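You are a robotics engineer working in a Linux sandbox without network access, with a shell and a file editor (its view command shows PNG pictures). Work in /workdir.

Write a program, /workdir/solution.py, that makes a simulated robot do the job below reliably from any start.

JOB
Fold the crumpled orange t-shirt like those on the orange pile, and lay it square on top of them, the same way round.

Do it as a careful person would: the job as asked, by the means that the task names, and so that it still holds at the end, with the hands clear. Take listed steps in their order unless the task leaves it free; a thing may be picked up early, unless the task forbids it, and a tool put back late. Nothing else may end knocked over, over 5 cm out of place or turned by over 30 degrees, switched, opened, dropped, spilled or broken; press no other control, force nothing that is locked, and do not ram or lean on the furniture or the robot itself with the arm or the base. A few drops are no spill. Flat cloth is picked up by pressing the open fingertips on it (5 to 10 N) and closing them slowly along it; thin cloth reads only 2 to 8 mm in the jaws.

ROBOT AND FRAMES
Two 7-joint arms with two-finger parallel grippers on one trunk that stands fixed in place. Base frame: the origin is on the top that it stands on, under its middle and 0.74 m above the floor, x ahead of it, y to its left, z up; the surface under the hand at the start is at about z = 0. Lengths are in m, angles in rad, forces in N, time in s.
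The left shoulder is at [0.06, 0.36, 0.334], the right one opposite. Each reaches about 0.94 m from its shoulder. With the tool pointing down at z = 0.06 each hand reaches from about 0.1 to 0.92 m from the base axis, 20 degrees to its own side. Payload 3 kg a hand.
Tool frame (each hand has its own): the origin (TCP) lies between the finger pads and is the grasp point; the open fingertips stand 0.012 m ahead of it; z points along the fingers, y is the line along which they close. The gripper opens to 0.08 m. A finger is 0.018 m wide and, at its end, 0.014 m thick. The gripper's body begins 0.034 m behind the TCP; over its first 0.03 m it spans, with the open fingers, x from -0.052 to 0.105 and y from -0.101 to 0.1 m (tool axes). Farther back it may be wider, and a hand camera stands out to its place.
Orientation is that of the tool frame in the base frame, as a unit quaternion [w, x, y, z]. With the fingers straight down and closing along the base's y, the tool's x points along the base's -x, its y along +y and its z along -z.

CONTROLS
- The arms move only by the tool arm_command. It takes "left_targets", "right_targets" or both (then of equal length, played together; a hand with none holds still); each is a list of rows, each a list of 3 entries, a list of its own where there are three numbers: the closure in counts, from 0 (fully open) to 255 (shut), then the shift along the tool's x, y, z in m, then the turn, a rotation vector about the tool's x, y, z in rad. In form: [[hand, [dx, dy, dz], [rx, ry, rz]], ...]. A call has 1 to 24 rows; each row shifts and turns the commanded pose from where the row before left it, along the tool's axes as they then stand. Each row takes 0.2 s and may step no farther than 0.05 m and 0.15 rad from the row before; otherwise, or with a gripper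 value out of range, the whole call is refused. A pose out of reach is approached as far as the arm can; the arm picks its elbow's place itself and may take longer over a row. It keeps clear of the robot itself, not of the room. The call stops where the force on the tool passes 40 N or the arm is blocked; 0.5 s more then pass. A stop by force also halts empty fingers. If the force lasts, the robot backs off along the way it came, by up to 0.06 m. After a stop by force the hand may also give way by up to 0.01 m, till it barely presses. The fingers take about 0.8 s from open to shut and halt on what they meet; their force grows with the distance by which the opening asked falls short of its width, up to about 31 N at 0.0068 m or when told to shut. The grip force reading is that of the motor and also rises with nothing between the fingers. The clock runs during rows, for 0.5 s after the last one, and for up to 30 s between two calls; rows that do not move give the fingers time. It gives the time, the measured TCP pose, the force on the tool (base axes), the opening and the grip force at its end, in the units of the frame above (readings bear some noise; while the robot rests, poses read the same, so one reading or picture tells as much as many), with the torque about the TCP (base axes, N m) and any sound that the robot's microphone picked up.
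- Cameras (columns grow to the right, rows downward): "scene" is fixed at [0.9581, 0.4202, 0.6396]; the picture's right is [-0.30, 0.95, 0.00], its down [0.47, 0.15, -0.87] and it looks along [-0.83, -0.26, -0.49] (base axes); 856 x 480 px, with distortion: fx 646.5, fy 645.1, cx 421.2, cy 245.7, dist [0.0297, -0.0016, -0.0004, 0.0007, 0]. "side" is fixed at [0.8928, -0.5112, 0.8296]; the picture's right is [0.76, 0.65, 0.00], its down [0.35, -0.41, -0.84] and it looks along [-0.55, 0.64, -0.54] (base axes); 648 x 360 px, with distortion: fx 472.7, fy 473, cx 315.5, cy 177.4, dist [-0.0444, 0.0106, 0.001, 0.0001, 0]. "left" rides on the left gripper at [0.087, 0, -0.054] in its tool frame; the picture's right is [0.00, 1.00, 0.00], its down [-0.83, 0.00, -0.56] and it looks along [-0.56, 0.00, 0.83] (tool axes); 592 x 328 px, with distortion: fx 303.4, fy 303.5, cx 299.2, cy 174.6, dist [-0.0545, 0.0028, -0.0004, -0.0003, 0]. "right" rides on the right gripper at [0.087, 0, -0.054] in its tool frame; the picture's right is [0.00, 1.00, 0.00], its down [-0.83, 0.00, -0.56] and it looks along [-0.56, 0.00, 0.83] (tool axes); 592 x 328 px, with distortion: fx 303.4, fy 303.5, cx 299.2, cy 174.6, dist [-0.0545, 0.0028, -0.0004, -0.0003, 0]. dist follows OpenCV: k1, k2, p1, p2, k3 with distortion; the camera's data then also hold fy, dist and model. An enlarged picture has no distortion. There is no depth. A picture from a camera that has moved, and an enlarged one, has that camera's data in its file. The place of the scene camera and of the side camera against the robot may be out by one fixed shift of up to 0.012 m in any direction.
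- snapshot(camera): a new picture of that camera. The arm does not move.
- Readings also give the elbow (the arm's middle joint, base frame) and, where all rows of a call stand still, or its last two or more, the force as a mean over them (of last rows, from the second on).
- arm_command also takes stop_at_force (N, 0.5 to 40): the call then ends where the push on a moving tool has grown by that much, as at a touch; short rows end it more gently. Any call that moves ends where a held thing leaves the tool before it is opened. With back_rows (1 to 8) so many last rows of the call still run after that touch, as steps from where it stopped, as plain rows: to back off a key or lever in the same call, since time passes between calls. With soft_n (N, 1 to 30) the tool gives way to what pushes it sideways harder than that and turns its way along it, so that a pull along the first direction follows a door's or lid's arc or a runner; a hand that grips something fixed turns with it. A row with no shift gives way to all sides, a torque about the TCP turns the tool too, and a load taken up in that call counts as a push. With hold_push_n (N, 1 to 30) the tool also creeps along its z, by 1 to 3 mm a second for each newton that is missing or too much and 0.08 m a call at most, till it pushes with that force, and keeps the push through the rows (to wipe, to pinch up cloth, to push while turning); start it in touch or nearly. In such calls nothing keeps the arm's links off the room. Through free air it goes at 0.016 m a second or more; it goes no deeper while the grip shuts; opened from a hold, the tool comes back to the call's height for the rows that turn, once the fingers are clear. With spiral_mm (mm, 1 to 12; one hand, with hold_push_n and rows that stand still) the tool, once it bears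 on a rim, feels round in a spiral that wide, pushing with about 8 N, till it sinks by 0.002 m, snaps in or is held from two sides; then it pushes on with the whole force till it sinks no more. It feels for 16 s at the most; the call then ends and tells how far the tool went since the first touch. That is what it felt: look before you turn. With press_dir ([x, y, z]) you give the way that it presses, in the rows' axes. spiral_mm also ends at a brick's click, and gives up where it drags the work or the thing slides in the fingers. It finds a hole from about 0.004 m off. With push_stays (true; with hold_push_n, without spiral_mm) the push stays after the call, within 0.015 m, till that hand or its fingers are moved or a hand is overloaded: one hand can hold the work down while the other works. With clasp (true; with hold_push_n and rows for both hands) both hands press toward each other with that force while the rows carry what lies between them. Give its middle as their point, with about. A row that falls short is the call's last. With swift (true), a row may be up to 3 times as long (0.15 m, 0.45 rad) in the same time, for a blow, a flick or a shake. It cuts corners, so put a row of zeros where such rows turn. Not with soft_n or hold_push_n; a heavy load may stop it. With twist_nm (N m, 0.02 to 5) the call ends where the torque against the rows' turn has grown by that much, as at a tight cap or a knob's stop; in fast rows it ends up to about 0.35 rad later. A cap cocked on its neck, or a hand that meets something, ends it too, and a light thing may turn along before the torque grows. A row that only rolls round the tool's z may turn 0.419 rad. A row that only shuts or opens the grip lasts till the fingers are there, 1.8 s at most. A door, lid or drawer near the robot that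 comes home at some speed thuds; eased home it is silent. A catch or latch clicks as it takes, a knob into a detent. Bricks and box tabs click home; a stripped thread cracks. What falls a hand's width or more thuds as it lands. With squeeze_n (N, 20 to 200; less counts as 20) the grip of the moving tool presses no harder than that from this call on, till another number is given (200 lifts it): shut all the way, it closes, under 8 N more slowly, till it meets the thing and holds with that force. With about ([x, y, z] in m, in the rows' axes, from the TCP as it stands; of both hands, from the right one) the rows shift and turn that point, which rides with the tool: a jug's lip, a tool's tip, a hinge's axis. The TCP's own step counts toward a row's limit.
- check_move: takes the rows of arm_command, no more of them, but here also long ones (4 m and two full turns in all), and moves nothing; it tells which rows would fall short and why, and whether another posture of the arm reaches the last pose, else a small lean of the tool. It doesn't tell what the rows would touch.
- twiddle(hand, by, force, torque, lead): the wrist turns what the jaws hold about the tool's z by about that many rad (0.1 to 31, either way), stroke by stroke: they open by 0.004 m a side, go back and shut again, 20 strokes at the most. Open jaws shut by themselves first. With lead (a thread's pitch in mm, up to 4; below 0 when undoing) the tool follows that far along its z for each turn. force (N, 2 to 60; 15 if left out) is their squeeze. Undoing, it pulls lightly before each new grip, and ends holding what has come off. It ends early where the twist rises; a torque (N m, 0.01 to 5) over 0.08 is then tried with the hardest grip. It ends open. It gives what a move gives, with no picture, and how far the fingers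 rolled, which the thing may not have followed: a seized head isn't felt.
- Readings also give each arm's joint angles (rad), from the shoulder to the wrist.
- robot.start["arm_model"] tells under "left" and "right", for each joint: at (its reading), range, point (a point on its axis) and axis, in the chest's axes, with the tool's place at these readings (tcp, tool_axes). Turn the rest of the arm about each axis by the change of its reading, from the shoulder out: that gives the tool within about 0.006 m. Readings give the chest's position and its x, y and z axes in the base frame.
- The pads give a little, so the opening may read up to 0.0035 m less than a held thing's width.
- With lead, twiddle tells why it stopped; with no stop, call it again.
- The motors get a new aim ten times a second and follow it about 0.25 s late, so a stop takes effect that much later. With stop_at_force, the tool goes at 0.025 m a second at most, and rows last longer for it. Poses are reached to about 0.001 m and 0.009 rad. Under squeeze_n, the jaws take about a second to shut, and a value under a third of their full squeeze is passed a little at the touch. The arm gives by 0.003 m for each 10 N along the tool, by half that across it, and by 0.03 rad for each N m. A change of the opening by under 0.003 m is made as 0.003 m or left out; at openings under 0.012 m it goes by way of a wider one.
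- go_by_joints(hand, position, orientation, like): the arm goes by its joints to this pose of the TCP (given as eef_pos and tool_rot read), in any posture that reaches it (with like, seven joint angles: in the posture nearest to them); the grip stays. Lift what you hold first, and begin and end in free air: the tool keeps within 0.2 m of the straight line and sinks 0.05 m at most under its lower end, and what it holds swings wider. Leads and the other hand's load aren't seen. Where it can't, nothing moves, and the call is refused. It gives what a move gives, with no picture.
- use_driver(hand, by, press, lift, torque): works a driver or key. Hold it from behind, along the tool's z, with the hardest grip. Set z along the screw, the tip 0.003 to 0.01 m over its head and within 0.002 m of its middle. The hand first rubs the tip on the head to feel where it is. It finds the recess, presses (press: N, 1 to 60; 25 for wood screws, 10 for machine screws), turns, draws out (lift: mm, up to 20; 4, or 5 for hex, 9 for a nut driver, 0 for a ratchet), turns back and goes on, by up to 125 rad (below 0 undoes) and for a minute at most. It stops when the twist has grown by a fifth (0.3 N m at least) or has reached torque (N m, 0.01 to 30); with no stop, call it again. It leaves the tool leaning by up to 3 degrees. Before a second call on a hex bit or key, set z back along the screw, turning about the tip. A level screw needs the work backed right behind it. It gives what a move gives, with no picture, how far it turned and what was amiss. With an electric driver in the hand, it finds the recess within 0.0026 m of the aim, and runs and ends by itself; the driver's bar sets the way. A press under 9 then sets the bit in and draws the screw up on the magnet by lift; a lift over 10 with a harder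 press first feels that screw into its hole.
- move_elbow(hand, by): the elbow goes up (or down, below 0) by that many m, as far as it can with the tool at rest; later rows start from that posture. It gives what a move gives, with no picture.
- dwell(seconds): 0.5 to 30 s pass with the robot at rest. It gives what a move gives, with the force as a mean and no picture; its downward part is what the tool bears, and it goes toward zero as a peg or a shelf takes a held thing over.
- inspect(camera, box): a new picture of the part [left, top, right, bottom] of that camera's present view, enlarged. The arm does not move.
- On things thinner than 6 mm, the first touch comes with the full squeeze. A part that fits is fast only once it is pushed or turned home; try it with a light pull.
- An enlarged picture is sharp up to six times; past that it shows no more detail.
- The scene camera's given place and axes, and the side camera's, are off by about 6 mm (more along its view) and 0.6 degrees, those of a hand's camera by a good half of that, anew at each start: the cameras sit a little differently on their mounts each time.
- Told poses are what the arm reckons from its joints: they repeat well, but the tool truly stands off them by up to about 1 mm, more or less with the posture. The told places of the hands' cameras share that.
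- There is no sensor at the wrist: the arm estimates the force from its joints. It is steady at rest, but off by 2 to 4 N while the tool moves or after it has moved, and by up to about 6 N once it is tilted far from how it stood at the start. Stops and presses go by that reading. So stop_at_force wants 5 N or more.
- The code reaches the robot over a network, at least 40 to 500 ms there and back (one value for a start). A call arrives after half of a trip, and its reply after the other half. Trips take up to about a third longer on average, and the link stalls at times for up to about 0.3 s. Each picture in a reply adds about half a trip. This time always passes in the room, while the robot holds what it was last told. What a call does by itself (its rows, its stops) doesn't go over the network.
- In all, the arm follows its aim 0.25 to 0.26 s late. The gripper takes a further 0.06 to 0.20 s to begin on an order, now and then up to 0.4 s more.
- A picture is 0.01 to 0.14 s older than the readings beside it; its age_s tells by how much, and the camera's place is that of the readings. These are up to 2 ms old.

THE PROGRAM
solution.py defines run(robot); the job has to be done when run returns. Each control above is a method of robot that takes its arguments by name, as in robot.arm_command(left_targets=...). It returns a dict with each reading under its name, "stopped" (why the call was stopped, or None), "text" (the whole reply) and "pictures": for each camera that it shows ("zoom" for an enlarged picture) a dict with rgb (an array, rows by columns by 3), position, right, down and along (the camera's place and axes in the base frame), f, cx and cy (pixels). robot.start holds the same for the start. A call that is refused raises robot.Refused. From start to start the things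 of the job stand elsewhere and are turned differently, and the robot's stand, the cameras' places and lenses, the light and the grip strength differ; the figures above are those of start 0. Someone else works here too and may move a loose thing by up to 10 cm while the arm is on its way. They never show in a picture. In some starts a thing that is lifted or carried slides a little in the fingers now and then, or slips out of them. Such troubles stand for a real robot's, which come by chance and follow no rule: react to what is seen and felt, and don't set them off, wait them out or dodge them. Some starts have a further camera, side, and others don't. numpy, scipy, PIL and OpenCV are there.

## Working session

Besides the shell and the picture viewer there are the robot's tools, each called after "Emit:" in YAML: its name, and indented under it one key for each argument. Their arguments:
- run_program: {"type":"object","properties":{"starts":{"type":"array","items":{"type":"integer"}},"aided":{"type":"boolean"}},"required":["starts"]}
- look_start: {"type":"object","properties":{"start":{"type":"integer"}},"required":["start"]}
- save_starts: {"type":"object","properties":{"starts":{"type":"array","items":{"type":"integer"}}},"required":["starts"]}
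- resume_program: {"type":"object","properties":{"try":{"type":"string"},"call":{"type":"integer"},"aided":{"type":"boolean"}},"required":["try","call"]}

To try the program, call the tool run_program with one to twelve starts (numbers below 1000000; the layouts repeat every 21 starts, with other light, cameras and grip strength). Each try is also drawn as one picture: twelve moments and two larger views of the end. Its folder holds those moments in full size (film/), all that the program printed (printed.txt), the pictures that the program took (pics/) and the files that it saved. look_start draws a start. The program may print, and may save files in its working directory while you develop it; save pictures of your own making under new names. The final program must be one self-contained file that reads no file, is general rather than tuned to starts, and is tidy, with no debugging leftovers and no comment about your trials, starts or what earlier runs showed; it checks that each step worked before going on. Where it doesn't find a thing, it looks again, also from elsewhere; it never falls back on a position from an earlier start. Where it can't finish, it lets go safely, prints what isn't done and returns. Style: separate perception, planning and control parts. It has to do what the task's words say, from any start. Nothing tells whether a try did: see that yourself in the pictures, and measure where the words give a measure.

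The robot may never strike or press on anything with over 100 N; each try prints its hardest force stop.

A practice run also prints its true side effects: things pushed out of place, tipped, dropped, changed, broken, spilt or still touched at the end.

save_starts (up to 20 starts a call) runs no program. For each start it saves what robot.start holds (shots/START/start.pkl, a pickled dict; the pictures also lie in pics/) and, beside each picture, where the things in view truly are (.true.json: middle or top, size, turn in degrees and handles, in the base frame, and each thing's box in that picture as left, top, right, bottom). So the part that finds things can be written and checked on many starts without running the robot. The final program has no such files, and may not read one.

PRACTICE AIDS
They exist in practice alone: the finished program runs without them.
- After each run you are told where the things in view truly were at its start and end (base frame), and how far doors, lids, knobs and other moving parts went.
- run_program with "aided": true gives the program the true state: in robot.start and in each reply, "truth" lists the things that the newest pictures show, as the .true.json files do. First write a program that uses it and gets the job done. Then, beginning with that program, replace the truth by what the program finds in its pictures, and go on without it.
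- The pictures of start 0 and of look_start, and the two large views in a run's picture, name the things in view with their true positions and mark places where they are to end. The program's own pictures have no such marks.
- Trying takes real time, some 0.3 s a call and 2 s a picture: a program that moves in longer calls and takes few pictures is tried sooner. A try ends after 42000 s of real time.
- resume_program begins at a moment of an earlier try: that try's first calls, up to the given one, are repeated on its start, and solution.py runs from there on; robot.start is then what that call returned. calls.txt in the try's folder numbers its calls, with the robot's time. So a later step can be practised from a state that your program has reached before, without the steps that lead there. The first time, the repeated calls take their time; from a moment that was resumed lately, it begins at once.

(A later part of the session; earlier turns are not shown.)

View /workdir/pics/o.png

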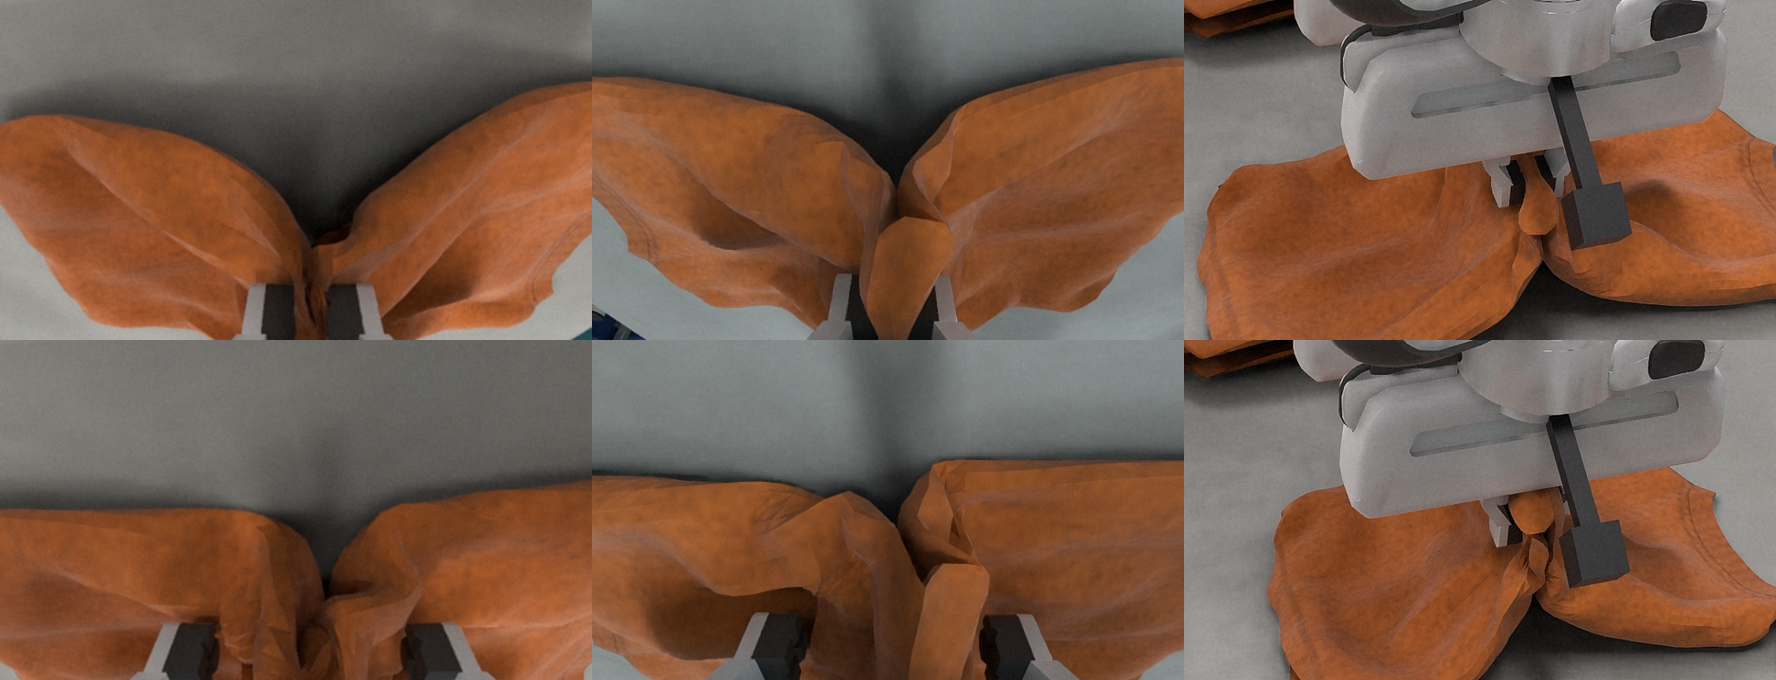

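```bash
cd /workdir; cat src/a_head.py src/b_percept.py
```

```text
"""Fold a crumpled t-shirt like those on its pile and lay it on top of them.

The shirt is hung up until two far corners are in the hands, then laid down again and again
by a pair of its corners until it lies flat and face down. Its sides are folded in, its hem is
folded up to the collar, and the packet is turned over onto the pile.

Parts: perception (pictures to outlines), planning (outlines to routes of the hands),
control (routes to robot calls) and the job, which looks after every step.
"""
import itertools
from dataclasses import dataclass, field

import cv2
import numpy as np
from scipy import ndimage
from scipy.spatial.transform import Rotation

SIDES = ('left', 'right')
SIGN = {'left': 1.0, 'right': -1.0}
AHEAD = np.array([1.0, 0.0])
LEFTWARD = np.array([0.0, 1.0])

# Half of the shirt's pattern: across from its middle and up from its hem, in m.
PATTERN = {'hem': (0.175, 0.0), 'armpit': (0.175, 0.275), 'cuff': (0.214, 0.263),
           'sleeve': (0.268, 0.353), 'shoulder': (0.160, 0.428), 'neck': (0.056, 0.475),
           'neckline': (0.025, 0.456)}
LENGTH = PATTERN['neck'][1]
PRINT_CENTRE = np.array([0.0, 0.297])
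PRINT_RADIUS = 0.043
PRINT_AREA = 0.0046


def unit(vector):
    return vector / max(np.linalg.norm(vector), 1e-9)


def heading(vector):
    return np.arctan2(vector[1], vector[0])


def direction(angle):
    return np.stack([np.cos(angle), np.sin(angle)], -1)


def turned(points, angle):
    """Points of the plane, turned about the origin."""
    cos, sin = np.cos(angle), np.sin(angle)
    x, y = points[..., 0], points[..., 1]
    return np.stack([cos * x - sin * y, sin * x + cos * y], -1)


def wrapped(angle):
    return (angle + np.pi) % (2 * np.pi) - np.pi


def minimise(residuals, starts, probe, rounds):
    """Damped least squares from many starts at once. Gives the results and their costs.

    residuals maps (..., n) to (..., m); probe holds a small step for each of the n unknowns.
    """
    best, count = np.array(starts, float), len(probe)
    offsets = np.vstack([np.zeros(count), np.diag(probe)])
    for _ in range(rounds):
        values = residuals(best[:, None] + offsets)
        slope = values[:, 1:] - values[:, :1]
        curvature, gradient = slope @ slope.swapaxes(1, 2), slope @ values[:, 0, :, None]
        ridge = curvature.trace(axis1=1, axis2=2)[:, None, None] / count * np.eye(count)
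        steps = [-share * np.linalg.solve(curvature + damping * ridge + 1e-12 * np.eye(count),
                                          gradient)[..., 0] * probe
                 for damping, share in ((1e-5, 1.0), (1e-5, 0.4), (0.01, 1.0), (0.3, 1.0))]
        trials = best[:, None] + np.stack([np.zeros_like(best)] + steps, 1)
        costs = (residuals(trials) ** 2).sum(-1)
        best = trials[np.arange(len(best)), costs.argmin(1)]
        if (costs.min(1) > 0.98 * costs[:, 0]).all():
            break
    return best, costs.min(1)


# ======================================================================== perception

CELL = 0.002
TABLE_ORIGIN = np.array([0.07, -0.75])
TABLE_CELLS = np.moveaxis(np.indices((400, 790)), 0, -1) * CELL + TABLE_ORIGIN
CLOTH_HEIGHT = 0.005
PILE_HEIGHT = 0.04


def signed_distance(mask):
    """Distance of each cell from the mask's edge in m, below zero inside."""
    mask = mask.astype(np.uint8)
    inside, outside = (cv2.distanceTransform(m, cv2.DIST_L2, 5) for m in (mask, 1 - mask))
    return (np.minimum(outside, 1e3) - np.minimum(inside, 1e3) + mask - 0.5) * CELL


def pieces(mask, least):
    """The connected parts of a mask with at least so many square metres, largest first."""
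    labels, _ = ndimage.label(mask)
    areas = np.bincount(labels.ravel())[1:] * CELL ** 2
    return [labels == 1 + index for index in np.argsort(-areas) if areas[index] >= least]


class Region:
    """A connected area of a level plane, given as a mask of cells."""

    def __init__(self, mask, origin=TABLE_ORIGIN):
        self.mask, self.origin = mask, origin
        self.points = np.argwhere(mask) * CELL + origin
        self.area = len(self.points) * CELL ** 2
        self.centre = self.points.mean(0)
        contours = cv2.findContours(mask.astype(np.uint8), cv2.RETR_EXTERNAL, cv2.CHAIN_APPROX_NONE)[0]
        self.outline = max(contours, key=len)[:, 0, ::-1] * CELL + origin
        self._distance = signed_distance(mask)

    def distance(self, points):
        cells = np.moveaxis((np.asarray(points) - self.origin) / CELL, -1, 0)
        flat = ndimage.map_coordinates(self._distance, cells.reshape(2, -1), order=1, mode='nearest')
        return flat.reshape(cells.shape[1:])

    def samples(self, count):
        return self.outline[np.linspace(0, len(self.outline), count, endpoint=False).astype(int)]

    def inward(self, point, radius=0.04):
        """The way into the area from a point of its outline."""
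        near = self.points[np.linalg.norm(self.points - point, axis=1) < radius]
        return unit(near.mean(0) - point)

    def farthest(self, way):
        """The point of the outline that lies farthest along a way."""
        reach = self.outline @ way
        end = self.outline[reach > reach.max() - 0.006]
        return end[np.linalg.norm(end - end.mean(0), axis=1).argmin()]

    def reach(self, point, way, band):
        """How far the area reaches from a point along a way, as a mean over a band so wide to either side."""
        along, across = turned(self.points - point, -heading(way)).T
        lanes = [abs(across - lane) < CELL for lane in np.linspace(-band, band, 7)]
        return np.median([along[lane].max(initial=0.0) for lane in lanes])

    def corner_near(self, point, spread):
        """The corner of the outline that best matches an expected one, and its bluntness (0..1)."""
        size = round(0.025 / CELL)
        disc = cv2.getStructuringElement(cv2.MORPH_ELLIPSE, (2 * size + 1, 2 * size + 1))
        filled = cv2.filter2D(self.mask.astype(np.float32), -1, disc / disc.sum())
        blunt = 2 * filled[tuple(np.round((self.outline - self.origin) / CELL).astype(int).T)]
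        best = np.argmin(blunt + 0.2 * (np.linalg.norm(self.outline - point, axis=1) / spread) ** 2)
        return self.outline[best], blunt[best]


def pattern_region():
    half = np.array(list(PATTERN.values()))
    origin = np.array([-0.6, -0.4])
    polygon = (np.vstack([half, half[::-1] * [-1, 1]]) - origin) / CELL
    mask = np.zeros((600, 640), np.uint8)
    cv2.fillPoly(mask, [np.round(polygon[:, ::-1]).astype(np.int32)], 1)
    return Region(mask > 0, origin)


SHIRT = pattern_region()


def project(picture, points):
    """Pixels of points of the base frame; those behind or far beside the camera lie outside."""
    offset = points - picture['position']
    depth = np.maximum(offset @ picture['along'], 1e-6)
    plane = np.stack([offset @ picture['right'], offset @ picture['down']], -1) / depth[..., None]
    radius2 = (plane ** 2).sum(-1, keepdims=True)
    k1, k2 = picture['dist'][:2]
    pixels = picture['f'] * plane * (1 + k1 * radius2 + k2 * radius2 ** 2) + [picture['cx'], picture['cy']]
    return np.where(radius2 < 2.0, pixels, -1e3).astype(np.float32)


def classify(picture):
    """Masks of a hand camera's picture: orange, the print's teal, the table's grey, and clear of the fingers."""
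    rgb = cv2.GaussianBlur(picture['rgb'], (0, 0), 0.7) + 2.0
    pale = (rgb.min(-1) > 0.6 * rgb.max(-1)) & (rgb.max(-1) > 50)
    rgb /= np.median(rgb[pale], axis=0) if pale.any() else 160.0
    red, green, blue = np.moveaxis(rgb, -1, 0)
    orange = (red > 1.42 * green) & (red > 1.9 * blue) & (green > 1.3 * blue) & (red > 0.22)
    teal = (blue > 1.2 * red) & (green > 1.15 * red) & (abs(blue / green - 1.08) < 0.16) & (green > 0.2)
    grey = (rgb.min(-1) > 0.85 * rgb.max(-1)) & (green > 0.4)
    rows, columns = np.indices(orange.shape)
    fingers = ((rows - picture['cy'] > 0.30 * picture['f'])
               & (abs(columns - picture['cx']) > 0.26 * picture['f']))
    return np.dstack([orange, teal, grey, ~fingers]).astype(np.float32)


class View:
    """What the hand cameras see of the table, drawn onto level planes."""
    ORANGE, TEAL, GREY, CLEAR = range(4)

    def __init__(self, pictures):
        self.cameras = [(picture, classify(picture)) for picture in pictures]

    def plane(self, height, colours):
        """Masks of some colours at a height. An edge lies midway between the cameras' edges."""
        points = np.dstack([TABLE_CELLS, np.full(TABLE_CELLS.shape[:2], height)])
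        votes = 0.0
        for picture, masks in self.cameras:
            drawn = cv2.remap(masks, project(picture, points), None, cv2.INTER_LINEAR) > 0.5
            trust = np.clip(-signed_distance(drawn[..., self.CLEAR]), 0, 0.03)
            votes += trust * np.clip([signed_distance(drawn[..., colour]) for colour in colours], -0.015, 0.015)
        return votes < 0

    def table(self):
        top = self.plane(0.0, (self.ORANGE, self.GREY)).any(0)
        top = ndimage.binary_opening(ndimage.binary_closing(top, iterations=4), iterations=8)
        return Region(ndimage.binary_fill_holes(pieces(top, least=0)[0]))

    def garments(self, height):
        """The orange things at a height, largest first, each with the teal points of its print."""
        orange, teal = self.plane(height, (self.ORANGE, self.TEAL))
        found = []
        for mask in pieces(ndimage.binary_opening(orange), least=0.006):
            hull = cv2.convexHull(np.argwhere(mask)[:, ::-1].astype(np.int32))
            inside = cv2.fillConvexPoly(np.zeros(mask.shape, np.uint8), hull, 1) > 0
            printed = ndimage.binary_opening(teal & inside)
            mask = ndimage.binary_fill_holes(mask | inside & (signed_distance(printed) < 0.03))
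            found.append((Region(mask), TABLE_CELLS[printed & (printed.sum() * CELL ** 2 > 0.0003)]))
        return found


@dataclass
class Box:
    """A rectangle of the plane: its middle, the heading of its length, its length and width."""
    centre: np.ndarray
    angle: float
    size: np.ndarray

    @classmethod
    def around(cls, points, angle, trim=0.0):
        """The rectangle at a heading round points; trim is the share that may stick out at each edge."""
        low, high = np.quantile(turned(points, -angle), [trim, 1 - trim], axis=0)
        return cls(turned((low + high) / 2, angle), angle, (high - low) / (1 - 2 * trim))

    def point(self, along, across):
        return self.centre + turned(np.array([along, across]), self.angle)

    def distance(self, points):
        excess = abs(turned(points - self.centre, -self.angle)) - self.size / 2
        return np.linalg.norm(np.maximum(excess, 0), axis=-1) + np.minimum(excess.max(-1), 0)


def square_heading(points, near):
    """The heading, within 45 degrees of a given one, of the smallest rectangle round points."""
    angle = np.radians(cv2.minAreaRect(points.astype(np.float32))[2])
    return near + wrapped(4 * (angle - near)) / 4


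def find_pile(view):
    """The pile's top, headed from the collar to the fold, and the middle of its print; or None."""
    footprint = np.any([region.mask for region, _ in view.garments(CLOTH_HEIGHT)], axis=0)
    for region, teal in view.garments(PILE_HEIGHT):
        points = TABLE_CELLS[region.mask & footprint]
        if len(teal) * CELL ** 2 < 0.001 or len(points) * CELL ** 2 < 0.03:
            continue
        box = Box.around(points, square_heading(points, heading(teal.mean(0) - points.mean(0))))
        if (abs(box.size - [LENGTH / 2, 0.22]) < 0.045).all() and region.area > 0.8 * box.size.prod():
            return box, teal.mean(0)
    return None


def find_shirt(view, pile):
    """The cloth that lies beside the pile and the teal points of its print; or None."""
    beside = pile.distance(TABLE_CELLS) > 0.03
    found = []
    for region, teal in view.garments(CLOTH_HEIGHT):
        if pile.distance(region.points).min() > 0:
            found.append((region, teal))
        else:
            found += [(Region(mask), teal[pile.distance(teal) > 0.03])
                      for mask in pieces(region.mask & beside, least=0.004)]
    return max(found, key=lambda item: item[0].area, default=None)


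def unpack(lie):
    """A lie is the pattern's pose (x, y, turn), the line along which a part is turned over (angle,
    offset), and how that part lies off its mirror image (loss into the crease, slip along it, twist).
    """
    x, y, turn, angle, offset, loss, slip, twist = np.moveaxis(lie[..., None], -2, 0)
    normal = direction(angle)
    pivot = SHIRT.centre + normal * (offset - normal @ SHIRT.centre)[..., None]
    return np.stack([x, y], -1), turn, angle, pivot, np.stack([loss, slip], -1), twist


def creased(lie, points):
    """Where points of the pattern lie on the table."""
    origin, turn, angle, pivot, shift, twist = unpack(lie)
    lower = turned(points - pivot, -angle)
    upper = np.minimum(turned(lower - shift, twist) * [-1, 1], [0, np.inf])
    return origin + turned(pivot + turned(np.where(lower[..., :1] > 0, upper, lower), angle), turn)


def layers(lie, points):
    """The points of the pattern's plane in both layers at points of the table, and how far past the crease."""
    origin, turn, angle, pivot, shift, twist = unpack(lie)
    lower = turned(points - origin, -turn)
    local = turned(lower - pivot, -angle)
    return lower, pivot + turned(turned(local * [-1, 1], -twist) + shift, angle), local[..., 0]


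def outline_errors(lie, region, count=110):
    """How far the seen outline is from the lie's, and how far the lie's sticks out of the seen one."""
    lower, upper, beyond = layers(lie, region.samples(count))
    seen = np.maximum(np.minimum(SHIRT.distance(lower), SHIRT.distance(upper)), beyond)
    return np.concatenate([seen, np.maximum(region.distance(creased(lie, SHIRT.samples(count))), 0)], -1)


def fit_lie(region, teal, creases):
    """The lie that best explains an outline and its print, from creases given as (angle, offset)."""
    def residuals(lie):
        errors = outline_errors(lie, region) / 0.006
        parts = [errors / (1 + errors ** 2) ** 0.25, (lie[..., 5:] - [0.03, 0, 0]) / [0.03, 0.02, 0.08],
                 np.minimum(lie[..., 5:6], 0) / 0.002]
        if len(teal):
            off = np.linalg.norm(creased(lie, PRINT_CENTRE[None]) - teal.mean(0), axis=-1)
            parts.append(np.maximum(off - leeway, 0) / 0.005)
        return np.concatenate(parts, -1)

    leeway = 0.01 + PRINT_RADIUS * max(1 - len(teal) * CELL ** 2 / PRINT_AREA, 0)
    starts = np.array([(0, 0, turn, *crease, 0.04, 0, 0) for crease in creases
                       for turn in np.arange(24) * np.pi / 12])
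    starts[:, :2] = region.samples(60).mean(0) - creased(starts, SHIRT.samples(60)).mean(1)
    starts = starts[np.argsort((residuals(starts) ** 2).sum(-1))[:64]]
    lies, costs = minimise(residuals, starts, np.array([1, 1, 4, 4, 1, 1, 1, 4]) * 1e-3, rounds=16)
    return lies[costs.argmin()]


@dataclass
class Corner:
    """A corner of the shirt: where it is, the way into the cloth, and the doubt (0 and up) that it can be taken."""
    point: np.ndarray
    inward: np.ndarray
    doubt: float


class Shirt:
    """The shirt as it lies: its pattern fitted to its outline, open or with one crease."""
    NO_CREASE = [(0.0, 1.0)]
    CREASES = [(angle, SHIRT.centre @ direction(angle) + offset)
               for angle in np.linspace(0, np.pi, 13) for offset in np.arange(-0.18, 0.2, 0.04)]

    def __init__(self, region, teal):
        self.region = region
        self.lie = fit_lie(region, teal, self.NO_CREASE)
        self.open = self._misfit() < 0.016
        if not self.open:
            self.lie = fit_lie(region, teal, self.CREASES)
        self.misfit = self._misfit()
        self.left = self._left_sign(teal)

    def _misfit(self):
        return abs(outline_errors(self.lie, self.region)).mean()

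    def point(self, across, up):
        return creased(self.lie, np.array([[across, up]]))[0]

    @property
    def up(self):
        return unit(self.point(0, 0.1) - self.point(0, 0))

    def unevenness(self):
        """How far the outline is off the pattern's along the hem and the neck, and half of that elsewhere."""
        samples = SHIRT.samples(200)
        weights = np.where(abs(samples[:, 0]) < 0.12, 1.0, 0.4)
        return (weights * abs(self.region.distance(creased(self.lie, samples)))).max()

    def _mixed(self, points):
        """Whether two distant parts of the pattern lie on each other at or next to these points."""
        lower, upper, _ = layers(self.lie, points)
        return ((np.maximum(SHIRT.distance(lower), SHIRT.distance(upper)) < 0.005)
                & (np.linalg.norm(lower - upper, axis=-1) > 0.11))

    def _left_sign(self, teal):
        """The sign of the pattern's across on the wearer's left; 0 where the print would be covered."""
        ring = PRINT_CENTRE + PRINT_RADIUS * direction(np.arange(12) * np.pi / 6)
        shown = len(teal) > 0
        if not shown and self._mixed(creased(self.lie, ring)).mean() > 0.5:
            return 0
        turned_over = PRINT_CENTRE @ direction(self.lie[3]) > self.lie[4] + self.lie[5] / 2
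        return 1 if shown != turned_over else -1

    def corner(self, name, sign):
        expected = self.point(*(np.array(PATTERN[name]) * [sign, 1]))
        point, blunt = self.region.corner_near(expected, spread=0.035)
        inward = self.region.inward(point)
        under_fingers = point + turned(inward * 0.025, np.array([-0.5, 0.0, 0.5]))
        doubt = (np.linalg.norm(point - expected) / 0.035) ** 2 + (max(blunt - 0.55, 0) / 0.15) ** 2
        return Corner(point, inward, doubt + 8 * self._mixed(np.vstack([expected, under_fingers])).sum())
```

```bash
cd /workdir; cat src/c_plan.py
```

```text
# ======================================================================== planning

DOWN = np.diag([-1.0, 1.0, -1.0])
OPEN = 0.08
FIXED, PRESSING, LOOSE = (0, 0, 0), (0.35, 0.2, 0.03), (1.0, 0.6, 0.6)
HOLDING, CARRYING = (0.3, 0.3, 0.3), (0.2, 0.3, 0.5)


def attitude(yaw, lean):
    """Tool axes for fingers that point down, turned by yaw and then tipped toward lean (x, y in rad)."""
    zero = np.zeros_like(yaw)
    tip = Rotation.from_rotvec(np.stack([lean[..., 1], -lean[..., 0], zero], -1).reshape(-1, 3))
    turn = Rotation.from_rotvec(np.stack([zero, zero, yaw], -1).reshape(-1, 3))
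    return (tip * turn).as_matrix().reshape(np.shape(yaw) + (3, 3)) @ DOWN


def at(point, height):
    return np.array([point[0], point[1], height])


class Key:
    """A wanted pose on a hand's route: x, y, z, yaw and lean.

    Yaw, pitch and roll may give by about their slack where the arms need it, x and y by their play.
    The yaw of a key with a grasp counts from the yaw of that grasp, so that the cloth isn't wrung.
    """

    def __init__(self, position, yaw=0.0, lean=(0.0, 0.0), slack=LOOSE, grasp=None, play=0.0):
        self.wanted = np.array([*position, yaw, *lean], float)
        self.slack = np.array([play, play, 0, *slack], float)
        self.parent, self.inherited = grasp, np.array([0, 0, 0, 1, 0, 0])

    @property
    def position(self):
        return self.wanted[:3]

    def moved_to(self, position, yaw=0.0, lean=(0.0, 0.0), slack=FIXED):
        """A key at another place, whose whole attitude counts from this one's."""
        key = Key(position, yaw, lean, slack, self)
        key.inherited = np.array([0, 0, 0, 1, 1, 1])
        return key

    def above(self, height, slack=FIXED):
        return self.moved_to(self.position + [0, 0, height], slack=slack)


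class Detour(Key):
    """The middle of a stretch through free air, which may lie off the straight way."""

    def __init__(self):
        super().__init__((0, 0, 0))
        self.slack[:3] = 0.08


@dataclass
class Leg:
    """A straight stretch of a route. Hands without a key stay; ease starts and ends it gently."""
    stage: str
    keys: dict
    speed: float = 0.45
    opening: float = None
    ease: bool = False
    poses: dict = None


@dataclass
class Route:
    legs: list = field(default_factory=list)
    cost: float = 0.0

    def add(self, *arguments, **options):
        self.legs.append(Leg(*arguments, **options))

    def travel(self, stage, keys, opening):
        self.add(stage, {side: Detour() for side in keys}, speed=0.6, opening=opening)
        self.add(stage, keys, speed=0.6)

    def last(self, side):
        return [leg.keys[side] for leg in self.legs if side in leg.keys][-1]

    def stage(self, *names):
        return [leg for leg in self.legs if leg.stage in names]

    def narrow(self, by):
        """Brings the hands closer while they lay the cloth down and let go."""
        for leg in self.stage('lay', 'leave'):
            leg.poses = {side: pose - [0, SIGN[side] * by / 2, 0, 0, 0, 0] for side, pose in leg.poses.items()}


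class ArmModel:
    """Both arms: follows tool paths by least joint motion and tells where they would run into trouble."""
    HAND_BALLS = np.array([[0, 0, -0.25, 0.05], [0, 0, -0.185, 0.05], [0, 0, -0.12, 0.05],
                           *[[0, y, -0.066, 0.036] for y in (-0.072, -0.024, 0.024, 0.072)],
                           [0.05, 0, -0.07, 0.022], [0.088, 0, -0.056, 0.022], [-0.036, 0, -0.08, 0.02],
                           [0, -0.03, -0.01, 0.02], [0, 0.03, -0.01, 0.02]])
    HAND_CORNERS = np.array([*[[x, y, -0.034] for x in (-0.025, 0.025) for y in (-0.101, 0, 0.101)],
                             [0.105, 0, -0.04], [-0.052, 0, -0.045]])
    MAST_BALLS = np.array([[-0.12 * z, 0, z] for z in np.arange(0.05, 0.8, 0.07)])
    ARM_RADII = np.array([0.095, 0.075] + [0.065] * 5 + [0.06] * 7)
    GAP = 0.035

    def __init__(self, start):
        def part(name):
            return np.array([start['arm_model'][side][name] for side in SIDES], float)

        chest, axes = np.array(start['chest position']), np.array(start['chest axes'])
        points = chest + np.concatenate([part('point'), part('tcp')[:, None]], 1) @ axes
        self.shoulders, self.links = points[:, 0], np.diff(points, axis=1)
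        self.rest, self.axes = part('at'), part('axis') @ axes
        self.tool = (part('tool_axes') @ axes).swapaxes(1, 2)
        self.cross = np.cross(np.eye(3), self.axes[..., None, :])
        self.low, self.high = part('range')[..., 0] + 0.14, part('range')[..., 1] - 0.12
        self.low[:, 3], self.low[:, 5] = 0.62, -0.1     # an arm stays bent and its wrist unflipped
        self.low[:, 6], self.high[:, 6] = self.low[:, 6] + 0.15, self.high[:, 6] - 0.15

    def easy_yaw(self, side, position):
        """The yaw in the middle of the wrist's range."""
        return heading(position - self.shoulders[SIDES.index(side)]) - SIGN[side] * np.pi / 4

    def pose_of(self, side, position, axes, joints):
        """A measured pose as position, yaw and lean; the last joint tells how far the wrist is wound."""
        lean = unit(axes[:2, 2]) * np.arccos(np.clip(-axes[2, 2], -1, 1))
        yaw = heading((attitude(0.0, lean) @ DOWN).T @ -axes[:, 0])
        wound = self.easy_yaw(side, position) + SIGN[side] * (joints[6] - (self.low + self.high)[0, 6] / 2)
        return np.array([*position, wound + wrapped(yaw - wound), *lean])

    def plain_posture(self, side, position, joints):
        """Joint angles like the given ones, but with the elbow straight above the arm's line."""
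        bearing = -SIGN[side] * heading(position - self.shoulders[SIDES.index(side)])
        return [bearing, joints[1], 0.0, joints[3], 0.0, joints[5], bearing]

    def _forward(self, joints):
        """The joints' places and then the TCP, the joints' axes, and the tool's axes."""
        angle = (joints - self.rest)[..., None, None]
        frames = np.eye(3) + np.sin(angle) * self.cross + (1 - np.cos(angle)) * (self.cross @ self.cross)
        for index in range(1, 7):
            frames[..., index, :, :] = frames[..., index - 1, :, :] @ frames[..., index, :, :]
        links = np.einsum('...ij,...j->...i', frames, self.links)
        points = self.shoulders[:, None] + np.cumsum(np.insert(links, 0, 0, axis=-2), -2)
        return points, np.einsum('...ij,...j->...i', frames, self.axes), frames[..., -1, :, :] @ self.tool

    def _track(self, joints, positions, tools):
        """The joint angles along paths given as (path, time, hand, ...)."""
        joints, history = np.broadcast_to(joints, (len(positions), 2, 7)), []
        for position, tool in zip(positions.swapaxes(0, 1), tools.swapaxes(0, 1)):
            for _ in range(2):
                points, axes, now = self._forward(joints)
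                error = np.concatenate([position - points[..., -1, :], np.cross(now, tool, axis=-2).sum(-1) / 2], -1)
                jacobian = np.concatenate([np.cross(axes, points[..., -1:, :] - points[..., :-1, :]), axes], -1)
                square = jacobian.swapaxes(-1, -2) @ jacobian + 6e-4 * np.eye(6)
                joints = joints + (jacobian @ np.linalg.solve(square, error[..., None]))[..., 0].clip(-0.5, 0.5)
            history.append(joints)
        return np.stack(history, 1)

    def _balls(self, points, axes):
        """Centres of the balls that cover each arm from its base to its wrist."""
        shoulder, upper, elbow, wrist = (points[..., index, :] for index in (0, 2, 3, 5))
        balls = [shoulder * [1, 1, 0.15], shoulder * [1, 1, 0.6]]
        balls += [shoulder + side * 0.055 * axes[..., 1, :] for side in (-1, 1)]
        balls += [shoulder + share * (upper - shoulder) for share in (0.35, 0.7, 1)]
        balls += [elbow + side * 0.05 * axes[..., 3, :] for side in (-1, 1)]
        balls += [elbow + share * (wrist - elbow) for share in (0.25, 0.5, 0.75)]
        balls += [wrist + side * 0.03 * axes[..., 5, :] for side in (-1, 1)]
        return np.stack(balls, -2)

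    def troubles(self, joints, poses, pile):
        """For paths (path, time, hand, pose): by how much each kind of margin is missed, 1 being little."""
        def excess(amounts):
            return np.linalg.norm(np.maximum(amounts, 0).reshape(poses.shape[:2] + (-1,)), axis=-1)

        def crowding(first, second, reach):
            squares = ((first ** 2).sum(-1)[..., None] + (second ** 2).sum(-1)[..., None, :]
                       - 2 * first @ second.swapaxes(-1, -2))
            return excess(reach + self.GAP - np.sqrt(np.maximum(squares, 0)))

        positions, tools = poses[..., :3], attitude(poses[..., 3], poses[..., 4:])
        joints = self._track(joints, positions, tools)
        points, axes, _ = self._forward(joints)
        hand, corners = (positions[..., None, :] + local[:, :3] @ tools.swapaxes(-1, -2)
                         for local in (self.HAND_BALLS, self.HAND_CORNERS))
        arm, hand_radii = self._balls(points, axes), self.HAND_BALLS[:, 3]
        whole, radii = np.concatenate([arm, hand], -2), np.append(self.ARM_RADII, hand_radii)
        kinds = [excess(np.maximum(self.low - joints, joints - self.high)) / 0.03,
                 excess(np.linalg.norm(points[..., -1, :] - positions, axis=-1) - 0.006) / 0.004,
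                 crowding(whole[:, :, 0], whole[:, :, 1], radii[:, None] + radii) / 0.005,
                 crowding(hand, arm[..., :7, :], hand_radii[:, None] + self.ARM_RADII[:7] - 0.01) / 0.005,
                 crowding(whole, self.MAST_BALLS, radii[:, None] + 0.04) / 0.005,
                 excess(0.015 - corners[..., 2]) / 0.003]
        if pile is not None:
            above = corners[..., 2] - PILE_HEIGHT
            kinds.append(excess(0.015 - np.maximum(pile.distance(corners[..., :2]), above)) / 0.003)
            # Past the pile the room is unknown: nothing goes there low down or beside the shoulder.
            past = whole[..., 1] + radii - max(pile.centre[1] + 0.17, self.shoulders[0, 1] + 0.14)
            unknown = np.maximum(0.12 - (whole[..., 2] - radii), 0.08 - (whole[..., 0] - radii))
            kinds.append(excess(np.minimum(past, unknown)) / 0.01)
        return np.stack(kinds, -1)


class RouteFitter:
    """Bends a route's keys so that both arms can follow it, clear of everything."""

    def __init__(self, model, route, poses, joints, pile):
        self.model, self.route, self.joints, self.pile = model, route, joints, pile
        self.keys, self.sides = [Key(pose[:3], pose[3], pose[4:], FIXED) for pose in poses], list(SIDES)
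        self.index = [[0, 1]]
        for leg in route.legs:
            self.index.append([self._enter(side, leg.keys[side]) if side in leg.keys else before
                               for side, before in zip(SIDES, self.index[-1])])
        self.wanted = np.array([key.wanted for key in self.keys])
        self.slack = np.array([key.slack for key in self.keys])
        self.free = self.slack > 0
        self.starts = np.unique([self._first_guess(dict(zip(SIDES, flips)))
                                 for flips in ((0, 0), (0, 1), (1, 0), (1, 1))], axis=0)
        steps = abs(np.diff(self._corners(self._poses(self.starts)[1]), axis=1))
        needed = np.maximum(np.linalg.norm(steps[..., :3], axis=-1) / 0.11, steps[..., 3] / 0.55).max((0, 2))
        self.times = np.concatenate([leg + np.arange(1, count + 1) / count
                                     for leg, count in enumerate(np.ceil(needed + 1e-6))])

    def _enter(self, side, key):
        if key not in self.keys:
            if key.parent:
                self._enter(side, key.parent)
            self.keys.append(key)
            self.sides.append(side)
        return self.keys.index(key)

    def _first_guess(self, flips):
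        """The jaws can close either way round: the way that is easier for the wrist, or the other."""
        bends = np.zeros_like(self.wanted)
        for index, (key, side) in enumerate(zip(self.keys, self.sides)):
            if key.slack[3] and not key.parent and not isinstance(key, Detour):
                off = self.model.easy_yaw(side, key.position) - key.wanted[3]
                rest = wrapped(2 * off) / 2
                flip = flips[side] and any(other.parent is key for other in self.keys)
                bends[index, 3] = off - rest + flip * np.pi * np.sign(rest)
        return bends[self.free]

    def _poses(self, unknowns):
        bends = np.zeros((len(unknowns),) + self.wanted.shape)
        bends[:, self.free] = unknowns
        poses = self.wanted + bends
        for index, key in enumerate(self.keys):
            if key.parent:
                poses[:, index] += key.inherited * poses[:, self.keys.index(key.parent)]
        return bends, poses

    def _corners(self, poses):
        """Both hands' poses at the start and at the end of each leg."""
        corners = poses[:, self.index]
        for leg, row in enumerate(self.index):
            for hand, index in enumerate(row):
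                if isinstance(self.keys[index], Detour):
                    corners[:, leg, hand] += (corners[:, leg - 1, hand] + corners[:, leg + 1, hand]) / 2
        return corners

    def _troubles(self, poses):
        corners, leg = self._corners(poses), np.ceil(self.times - 1e-9).astype(int)
        share = (leg - self.times)[:, None, None]
        return self.model.troubles(self.joints, corners[:, leg] * (1 - share) + corners[:, leg - 1] * share, self.pile)

    def _residuals(self, unknowns):
        bends, poses = self._poses(unknowns.reshape(-1, unknowns.shape[-1]))
        bends[..., 3] = wrapped(2 * bends[..., 3]) / 2
        bends[..., 4:] = turned(bends[..., 4:], -poses[..., 3])
        values = np.hstack([bends[:, self.free] / self.slack[self.free], self._troubles(poses).reshape(len(poses), -1)])
        return values.reshape(unknowns.shape[:-1] + (-1,))

    def fit(self):
        """Sets the poses of the route's legs. Gives the route, or None if the arms can't follow it."""
        probe = np.tile([0.002] * 3 + [0.01] * 3, (len(self.keys), 1))[self.free]
        starts = self.starts[np.argsort((self._residuals(self.starts) ** 2).sum(-1))]
        results = []
        for start in starts[:3]:
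            bends, cost = minimise(self._residuals, start[None], probe, rounds=10)
            results.append((cost[0], self._poses(bends)[1]))
            if cost[0] < 6:
                break
        self.route.cost, poses = min(results, key=lambda result: result[0])
        for leg, corner in zip(self.route.legs, self._corners(poses)[0, 1:]):
            leg.poses = {side: pose for side, pose in zip(SIDES, corner) if side in leg.keys}
        self.worst = self._troubles(poses)[0]
        return self.route if self.worst.max() < 2.5 else None


@dataclass
class Spot:
    """Where to pinch: the jaws close across the way inward, from that opening, on cloth that high."""
    point: np.ndarray
    inward: np.ndarray
    height: float = 0.0
    opening: float = 0.05

    @classmethod
    def at_corner(cls, point, inward, opening=0.05):
        return cls(point + (opening / 2 - 0.003) * inward, inward, opening=opening)


@dataclass
class Hold:
    """A way to hang the shirt between the hands, with its measures."""
    span: float             # the hands' distance, with the cloth taut
    depth: float            # how far the cloth hangs below them
    leftmost: float         # how far it reaches to the left of their middle
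    drift: float = 0.0      # how far to the left of its end the laying starts


SLEEVES_COST = 2
BY_DIAGONAL = Hold(0.55, 0.30, 0.30)
BY_HEM = Hold(0.312, 0.45, 0.27)
HOLDS = {('hem', 'hem'): BY_HEM,
         ('hem', 'sleeve'): Hold(0.33, 0.49, 0.24, 0.1),
         ('sleeve', 'hem'): Hold(0.33, 0.49, 0.24, -0.1),
         ('sleeve', 'sleeve'): Hold(0.47, 0.353, 0.27)}


class Planner:
    """Draws up the routes of the job's moves, in a work area beside the pile."""
    HANG_HEIGHT = 0.62
    TRAIL_HEIGHT = 0.27
    TRAIL_LINE = 0.42
    RELEASE_HEIGHT = 0.02

    def __init__(self, pile, table):
        self.pile = pile
        self.left_edge = pile.centre[1] - 0.125
        inside = np.array([self.TRAIL_LINE, self.left_edge - 0.28])
        self.far_edge = inside[0] + table.reach(inside, AHEAD, 0.3)
        self.right_edge = inside[1] - table.reach(inside, -LEFTWARD, 0.12)
        self.middle = np.array([self.TRAIL_LINE, min(0.0, inside[1])])

    @staticmethod
    def look_keys(shift=0.0):
        return {side: Key((0.363, SIGN[side] * 0.2 + shift, 0.64), 0.0, (-0.35, 0.0), FIXED) for side in SIDES}

    @staticmethod
    def aside_key(side):
        """Out of the other hand's way, looking at the work area."""
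        return Key((0.40, SIGN[side] * 0.38, 0.58), 0.0, (-0.3, -SIGN[side] * 0.4), FIXED)

    @staticmethod
    def _reach(route, spots):
        """Down to the spots from above. Gives the grasps."""
        grasps = {side: Key(at(spot.point, spot.height + 0.021), heading(spot.inward), slack=PRESSING)
                  for side, spot in spots.items()}
        route.travel('reach', {side: key.above(0.1, HOLDING) for side, key in grasps.items()},
                     max(spot.opening for spot in spots.values()))
        route.add('reach', {side: key.above(0.03) for side, key in grasps.items()}, speed=0.35)
        route.add('reach', grasps, speed=0.15)
        return grasps

    @staticmethod
    def _let_go(route, ends):
        route.add('leave', ends, opening=0.035)
        route.add('leave', {side: key.above(0.04) for side, key in ends.items()}, speed=0.2)
        route.add('leave', {side: key.above(0.13, LOOSE) for side, key in ends.items()})

    @classmethod
    def _finish(cls, route):
        """The hands let go, rise clear of the cloth and go back to look."""
        cls._let_go(route, route.legs[-1].keys)
        route.travel('return', cls.look_keys(), OPEN)
        return route

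    @classmethod
    def to_look(cls, poses, shift=0.0):
        route = Route()
        low = {side: Key(pose[:3], pose[3], pose[4:], FIXED) for side, pose in poses.items() if pose[2] < 0.15}
        if low:
            cls._let_go(route, low)
        route.travel('return', cls.look_keys(shift), OPEN)
        return route

    def put_down(self, poses, holding):
        """The hands that hold cloth lower it onto the work area; a free hand gets out of the way."""
        route = Route()
        now = {side: Key(pose[:3], pose[3], pose[4:], FIXED) for side, pose in poses.items()}
        for side in set(SIDES) - set(holding):
            route.add('lay', {side: now[side].above(0.08, LOOSE)})
            route.travel('lay', {side: self.aside_key(side)}, OPEN)
        shift = self.middle - np.mean([poses[side][:2] for side in holding], axis=0)
        for height in (max(poses[side][2] for side in holding), 0.06):
            route.add('lay', {side: Key(at(poses[side][:2] + shift, height), grasp=now[side]) for side in holding},
                      speed=0.25)
        return route

    # ---- spreading

    def trail(self, spot):
        """The right hand hangs the cloth up and drags it to the right, so that its lowest point trails."""
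        route = Route()
        route.add('reach', {'left': self.aside_key('left')}, speed=0.6)
        grasp = self._reach(route, {'right': spot})['right']
        start = np.array([self.TRAIL_LINE, min(0.12, self.left_edge - 0.15)])
        end = np.array([self.TRAIL_LINE, max(start[1] - 0.56, self.right_edge + 0.07)])
        turn = wrapped(2 * (np.pi / 2 - heading(spot.inward))) / 2
        route.add('lift', {'right': Key(at((2 * spot.point + start) / 3, 0.33), turn / 2, grasp=grasp)})
        route.add('lift', {'right': Key(at(start, self.HANG_HEIGHT), turn, grasp=grasp)}, speed=0.3, ease=True)
        for stage, point, height in (('lay', (start + end) / 2, self.TRAIL_HEIGHT + 0.04),
                                     ('lay', end, self.TRAIL_HEIGHT), ('leave', end, 0.06)):
            route.add(stage, {'right': Key(at(point, height), turn, grasp=grasp)}, speed=0.35)
        self._let_go(route, {'right': route.last('right')})
        return route

    def _path_away(self, hold):
        """The way of the hands' middle as they lay the cloth down, going away: x, y, z and pitch."""
        end = min(0.31 + hold.depth, 0.68, self.far_edge - 0.045)
        start = max(end - hold.depth - 0.05, 0.24)
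        y = min(-hold.drift / 2, self.left_edge - hold.leftmost - max(hold.drift, 0))
        bends = [(0.27, hold.drift, 0.6), (0.57, 0, 0.42)] if hold.drift else []
        return [(start, y + hold.drift, hold.depth + 0.04, 0.0),
                *[(start + share * (end - start), y + drift, rest * hold.depth, 0.1) for share, drift, rest in bends],
                (end - 0.06, y, 0.07, 0.3), (end, y, self.RELEASE_HEIGHT, 0.25)]

    def _path_toward(self, hold):
        """The same, coming toward the robot."""
        end = min(0.25, self.far_edge - hold.depth - 0.02)
        y = min(0.0, self.left_edge - hold.leftmost)
        return [(end + hold.depth + 0.08, y, hold.depth + 0.04, -0.6),
                (end + 0.075, y, 0.07, 0.0), (end, y, self.RELEASE_HEIGHT, 0.0)]

    def spread(self, spots, places, hold):
        """Both hands hang the cloth up by two points and lay it down, dragging it straight.

        A hand without a spot holds its point already. The route has the cloth taut from its laying on.
        """
        route = Route()
        grasps = self._reach(route, spots)
        points = {side: spots[side].point if side in spots else places[side][:2] for side in SIDES}
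        between, line = (points['left'] + points['right']) / 2, points['left'] - points['right']
        swing = wrapped(np.pi / 2 - heading(line))
        way, path = (-1, self._path_toward(hold)) if hold is BY_HEM else (1, self._path_away(hold))

        def yaw(side, share):
            """Turned so far toward the yaw at which the pleat in the jaws points at the other hand."""
            if side not in spots:
                return -SIGN[side] * np.pi / 2
            facing = -SIGN[side] * np.pi / 2 - swing
            return share * (swing + wrapped(2 * (facing - heading(spots[side].inward))) / 2)

        def keys(x, y, z, pitch=0.0, span=hold.span, share=1.0, toe=0.0, slack=HOLDING, play=0.0):
            half = direction(np.pi / 2 - (1 - share) * swing) * span / 2
            return {side: Key(at([x, y] + SIGN[side] * half, z), yaw(side, share) - SIGN[side] * way * toe,
                              -AHEAD * pitch, slack, grasps.get(side), play) for side in SIDES}

        slack_span = min(np.linalg.norm(line), hold.span - 0.04)
        top = np.array([np.clip(path[0][0], 0.34, 0.5), path[0][1]])
        first_height = max([0.55 * hold.depth] + [places[side][2] for side in SIDES if side not in spots])
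        route.add('lift', keys(*(0.6 * between + 0.4 * top), first_height, span=slack_span, share=0.4,
                               slack=LOOSE, play=0.015), speed=0.35)
        route.add('lift', keys(*top, hold.depth + 0.09, span=slack_span, slack=LOOSE), speed=0.35)
        taut = keys(*top, hold.depth + 0.09)
        route.add('stretch', {side: route.last(side).moved_to(taut[side].position) for side in SIDES}, speed=0.2)
        route.add('lay', keys(*path[0], slack=LOOSE), speed=0.22, ease=True)
        for point in path[1:-1]:
            route.add('lay', keys(*point), speed=0.3)
        route.add('lay', keys(*path[-1], toe=0.4), speed=0.15)
        return self._finish(route)

    # ---- folding

    def fold(self, spots, ends, turns):
        """Both hands carry their spots over to the ends, low enough not to roll the crease along."""
        route = Route()
        grasps = self._reach(route, spots)
        for stage, share, rise in (('lift', 0.25, 0.22), ('lift', 0.55, 0.3), ('lay', 1.0, 0.0)):
            keys = {}
            for side, spot in spots.items():
                way = ends[side] - spot.point
                height = self.RELEASE_HEIGHT + 0.004 + 2 * spot.height + rise * np.linalg.norm(way)
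                keys[side] = Key(at(spot.point + share * way, height), share * turns[side],
                                 -unit(way) * 0.3 * share, HOLDING, grasps[side])
            route.add(stage, keys, speed=0.2)
        return self._finish(route)

    def turn_onto_pile(self, spots, packet, end):
        """Both hands lift the packet by its fold and lay it, turned over, from the pile's collar end on.

        The point between the hands comes to the given end.
        """
        route = Route()
        if 'right' not in spots:
            route.add('reach', {'right': self.aside_key('right')}, speed=0.6)
        grasps = self._reach(route, spots)
        turn = wrapped(self.pile.angle - packet.angle)
        way, length = direction(self.pile.angle), packet.size[0] - 0.035
        between = np.mean([spot.point for spot in spots.values()], axis=0)

        def keys(point, z, share=1.0, pitch=0.0):
            return {side: grasps[side].moved_to(at(point + turned(spot.point - between, share * turn), z),
                                                share * turn, -way * pitch, CARRYING)
                    for side, spot in spots.items()}

        raised, clear = between + direction(packet.angle) * 0.5 * length, PILE_HEIGHT + length + 0.075
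        start = end - way * (length + 0.01)
        route.add('lift', keys(raised, 0.75 * length, 0.0), speed=0.25)
        route.add('lift', keys(raised, clear, 0.0), speed=0.2)
        route.add('lay', keys(np.array([max(start[0], 0.33), start[1]]), clear, pitch=0.1), speed=0.2, ease=True)
        route.add('lay', keys(start, clear - 0.02, pitch=0.4), speed=0.1, ease=True)
        route.add('lay', keys(end - way * 0.06, PILE_HEIGHT + 0.075, pitch=0.45), speed=0.15)
        route.add('lay', keys(end, PILE_HEIGHT + 0.035, pitch=0.3), speed=0.1)
        return self._finish(route)


def corner_pairs(shirt):
    """The pairs of corners, for the left and the right hand, by which to lay the shirt down, best first.

    Laid by its hem it falls flat, and face down if the wearer's left is in the left hand. The other
    pairs serve to bring both corners of the hem out, or to turn the shirt.
    """
    corners = {(name, sign): shirt.corner(name, sign) for name in ('hem', 'sleeve') for sign in (1, -1)}
    rated = []
    for left, right in itertools.permutations(corners, 2):
        names = (left[0], right[0])
        if names[0] != names[1] and left[1] != right[1]:
            continue
        line = corners[left].point - corners[right].point
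        swing = wrapped(np.pi / 2 - heading(line))
        flips = (shirt.region.centre - corners[right].point) @ turned(line, -np.pi / 2) > 0
        if HOLDS[names] is BY_HEM:
            detour = {1: 0, 0: 3, -1: 13}[left[1] * shirt.left]
        else:
            detour = 7 + SLEEVES_COST * (names[0] == names[1]) + 2 * (not flips)
        doubt = corners[left].doubt + corners[right].doubt
        if doubt < 10 and abs(swing) < 2.1:
            rated.append((doubt + detour + swing ** 2, {'left': corners[left], 'right': corners[right]}, HOLDS[names]))
    return [entry[1:] for entry in sorted(rated, key=lambda entry: entry[0])]
```

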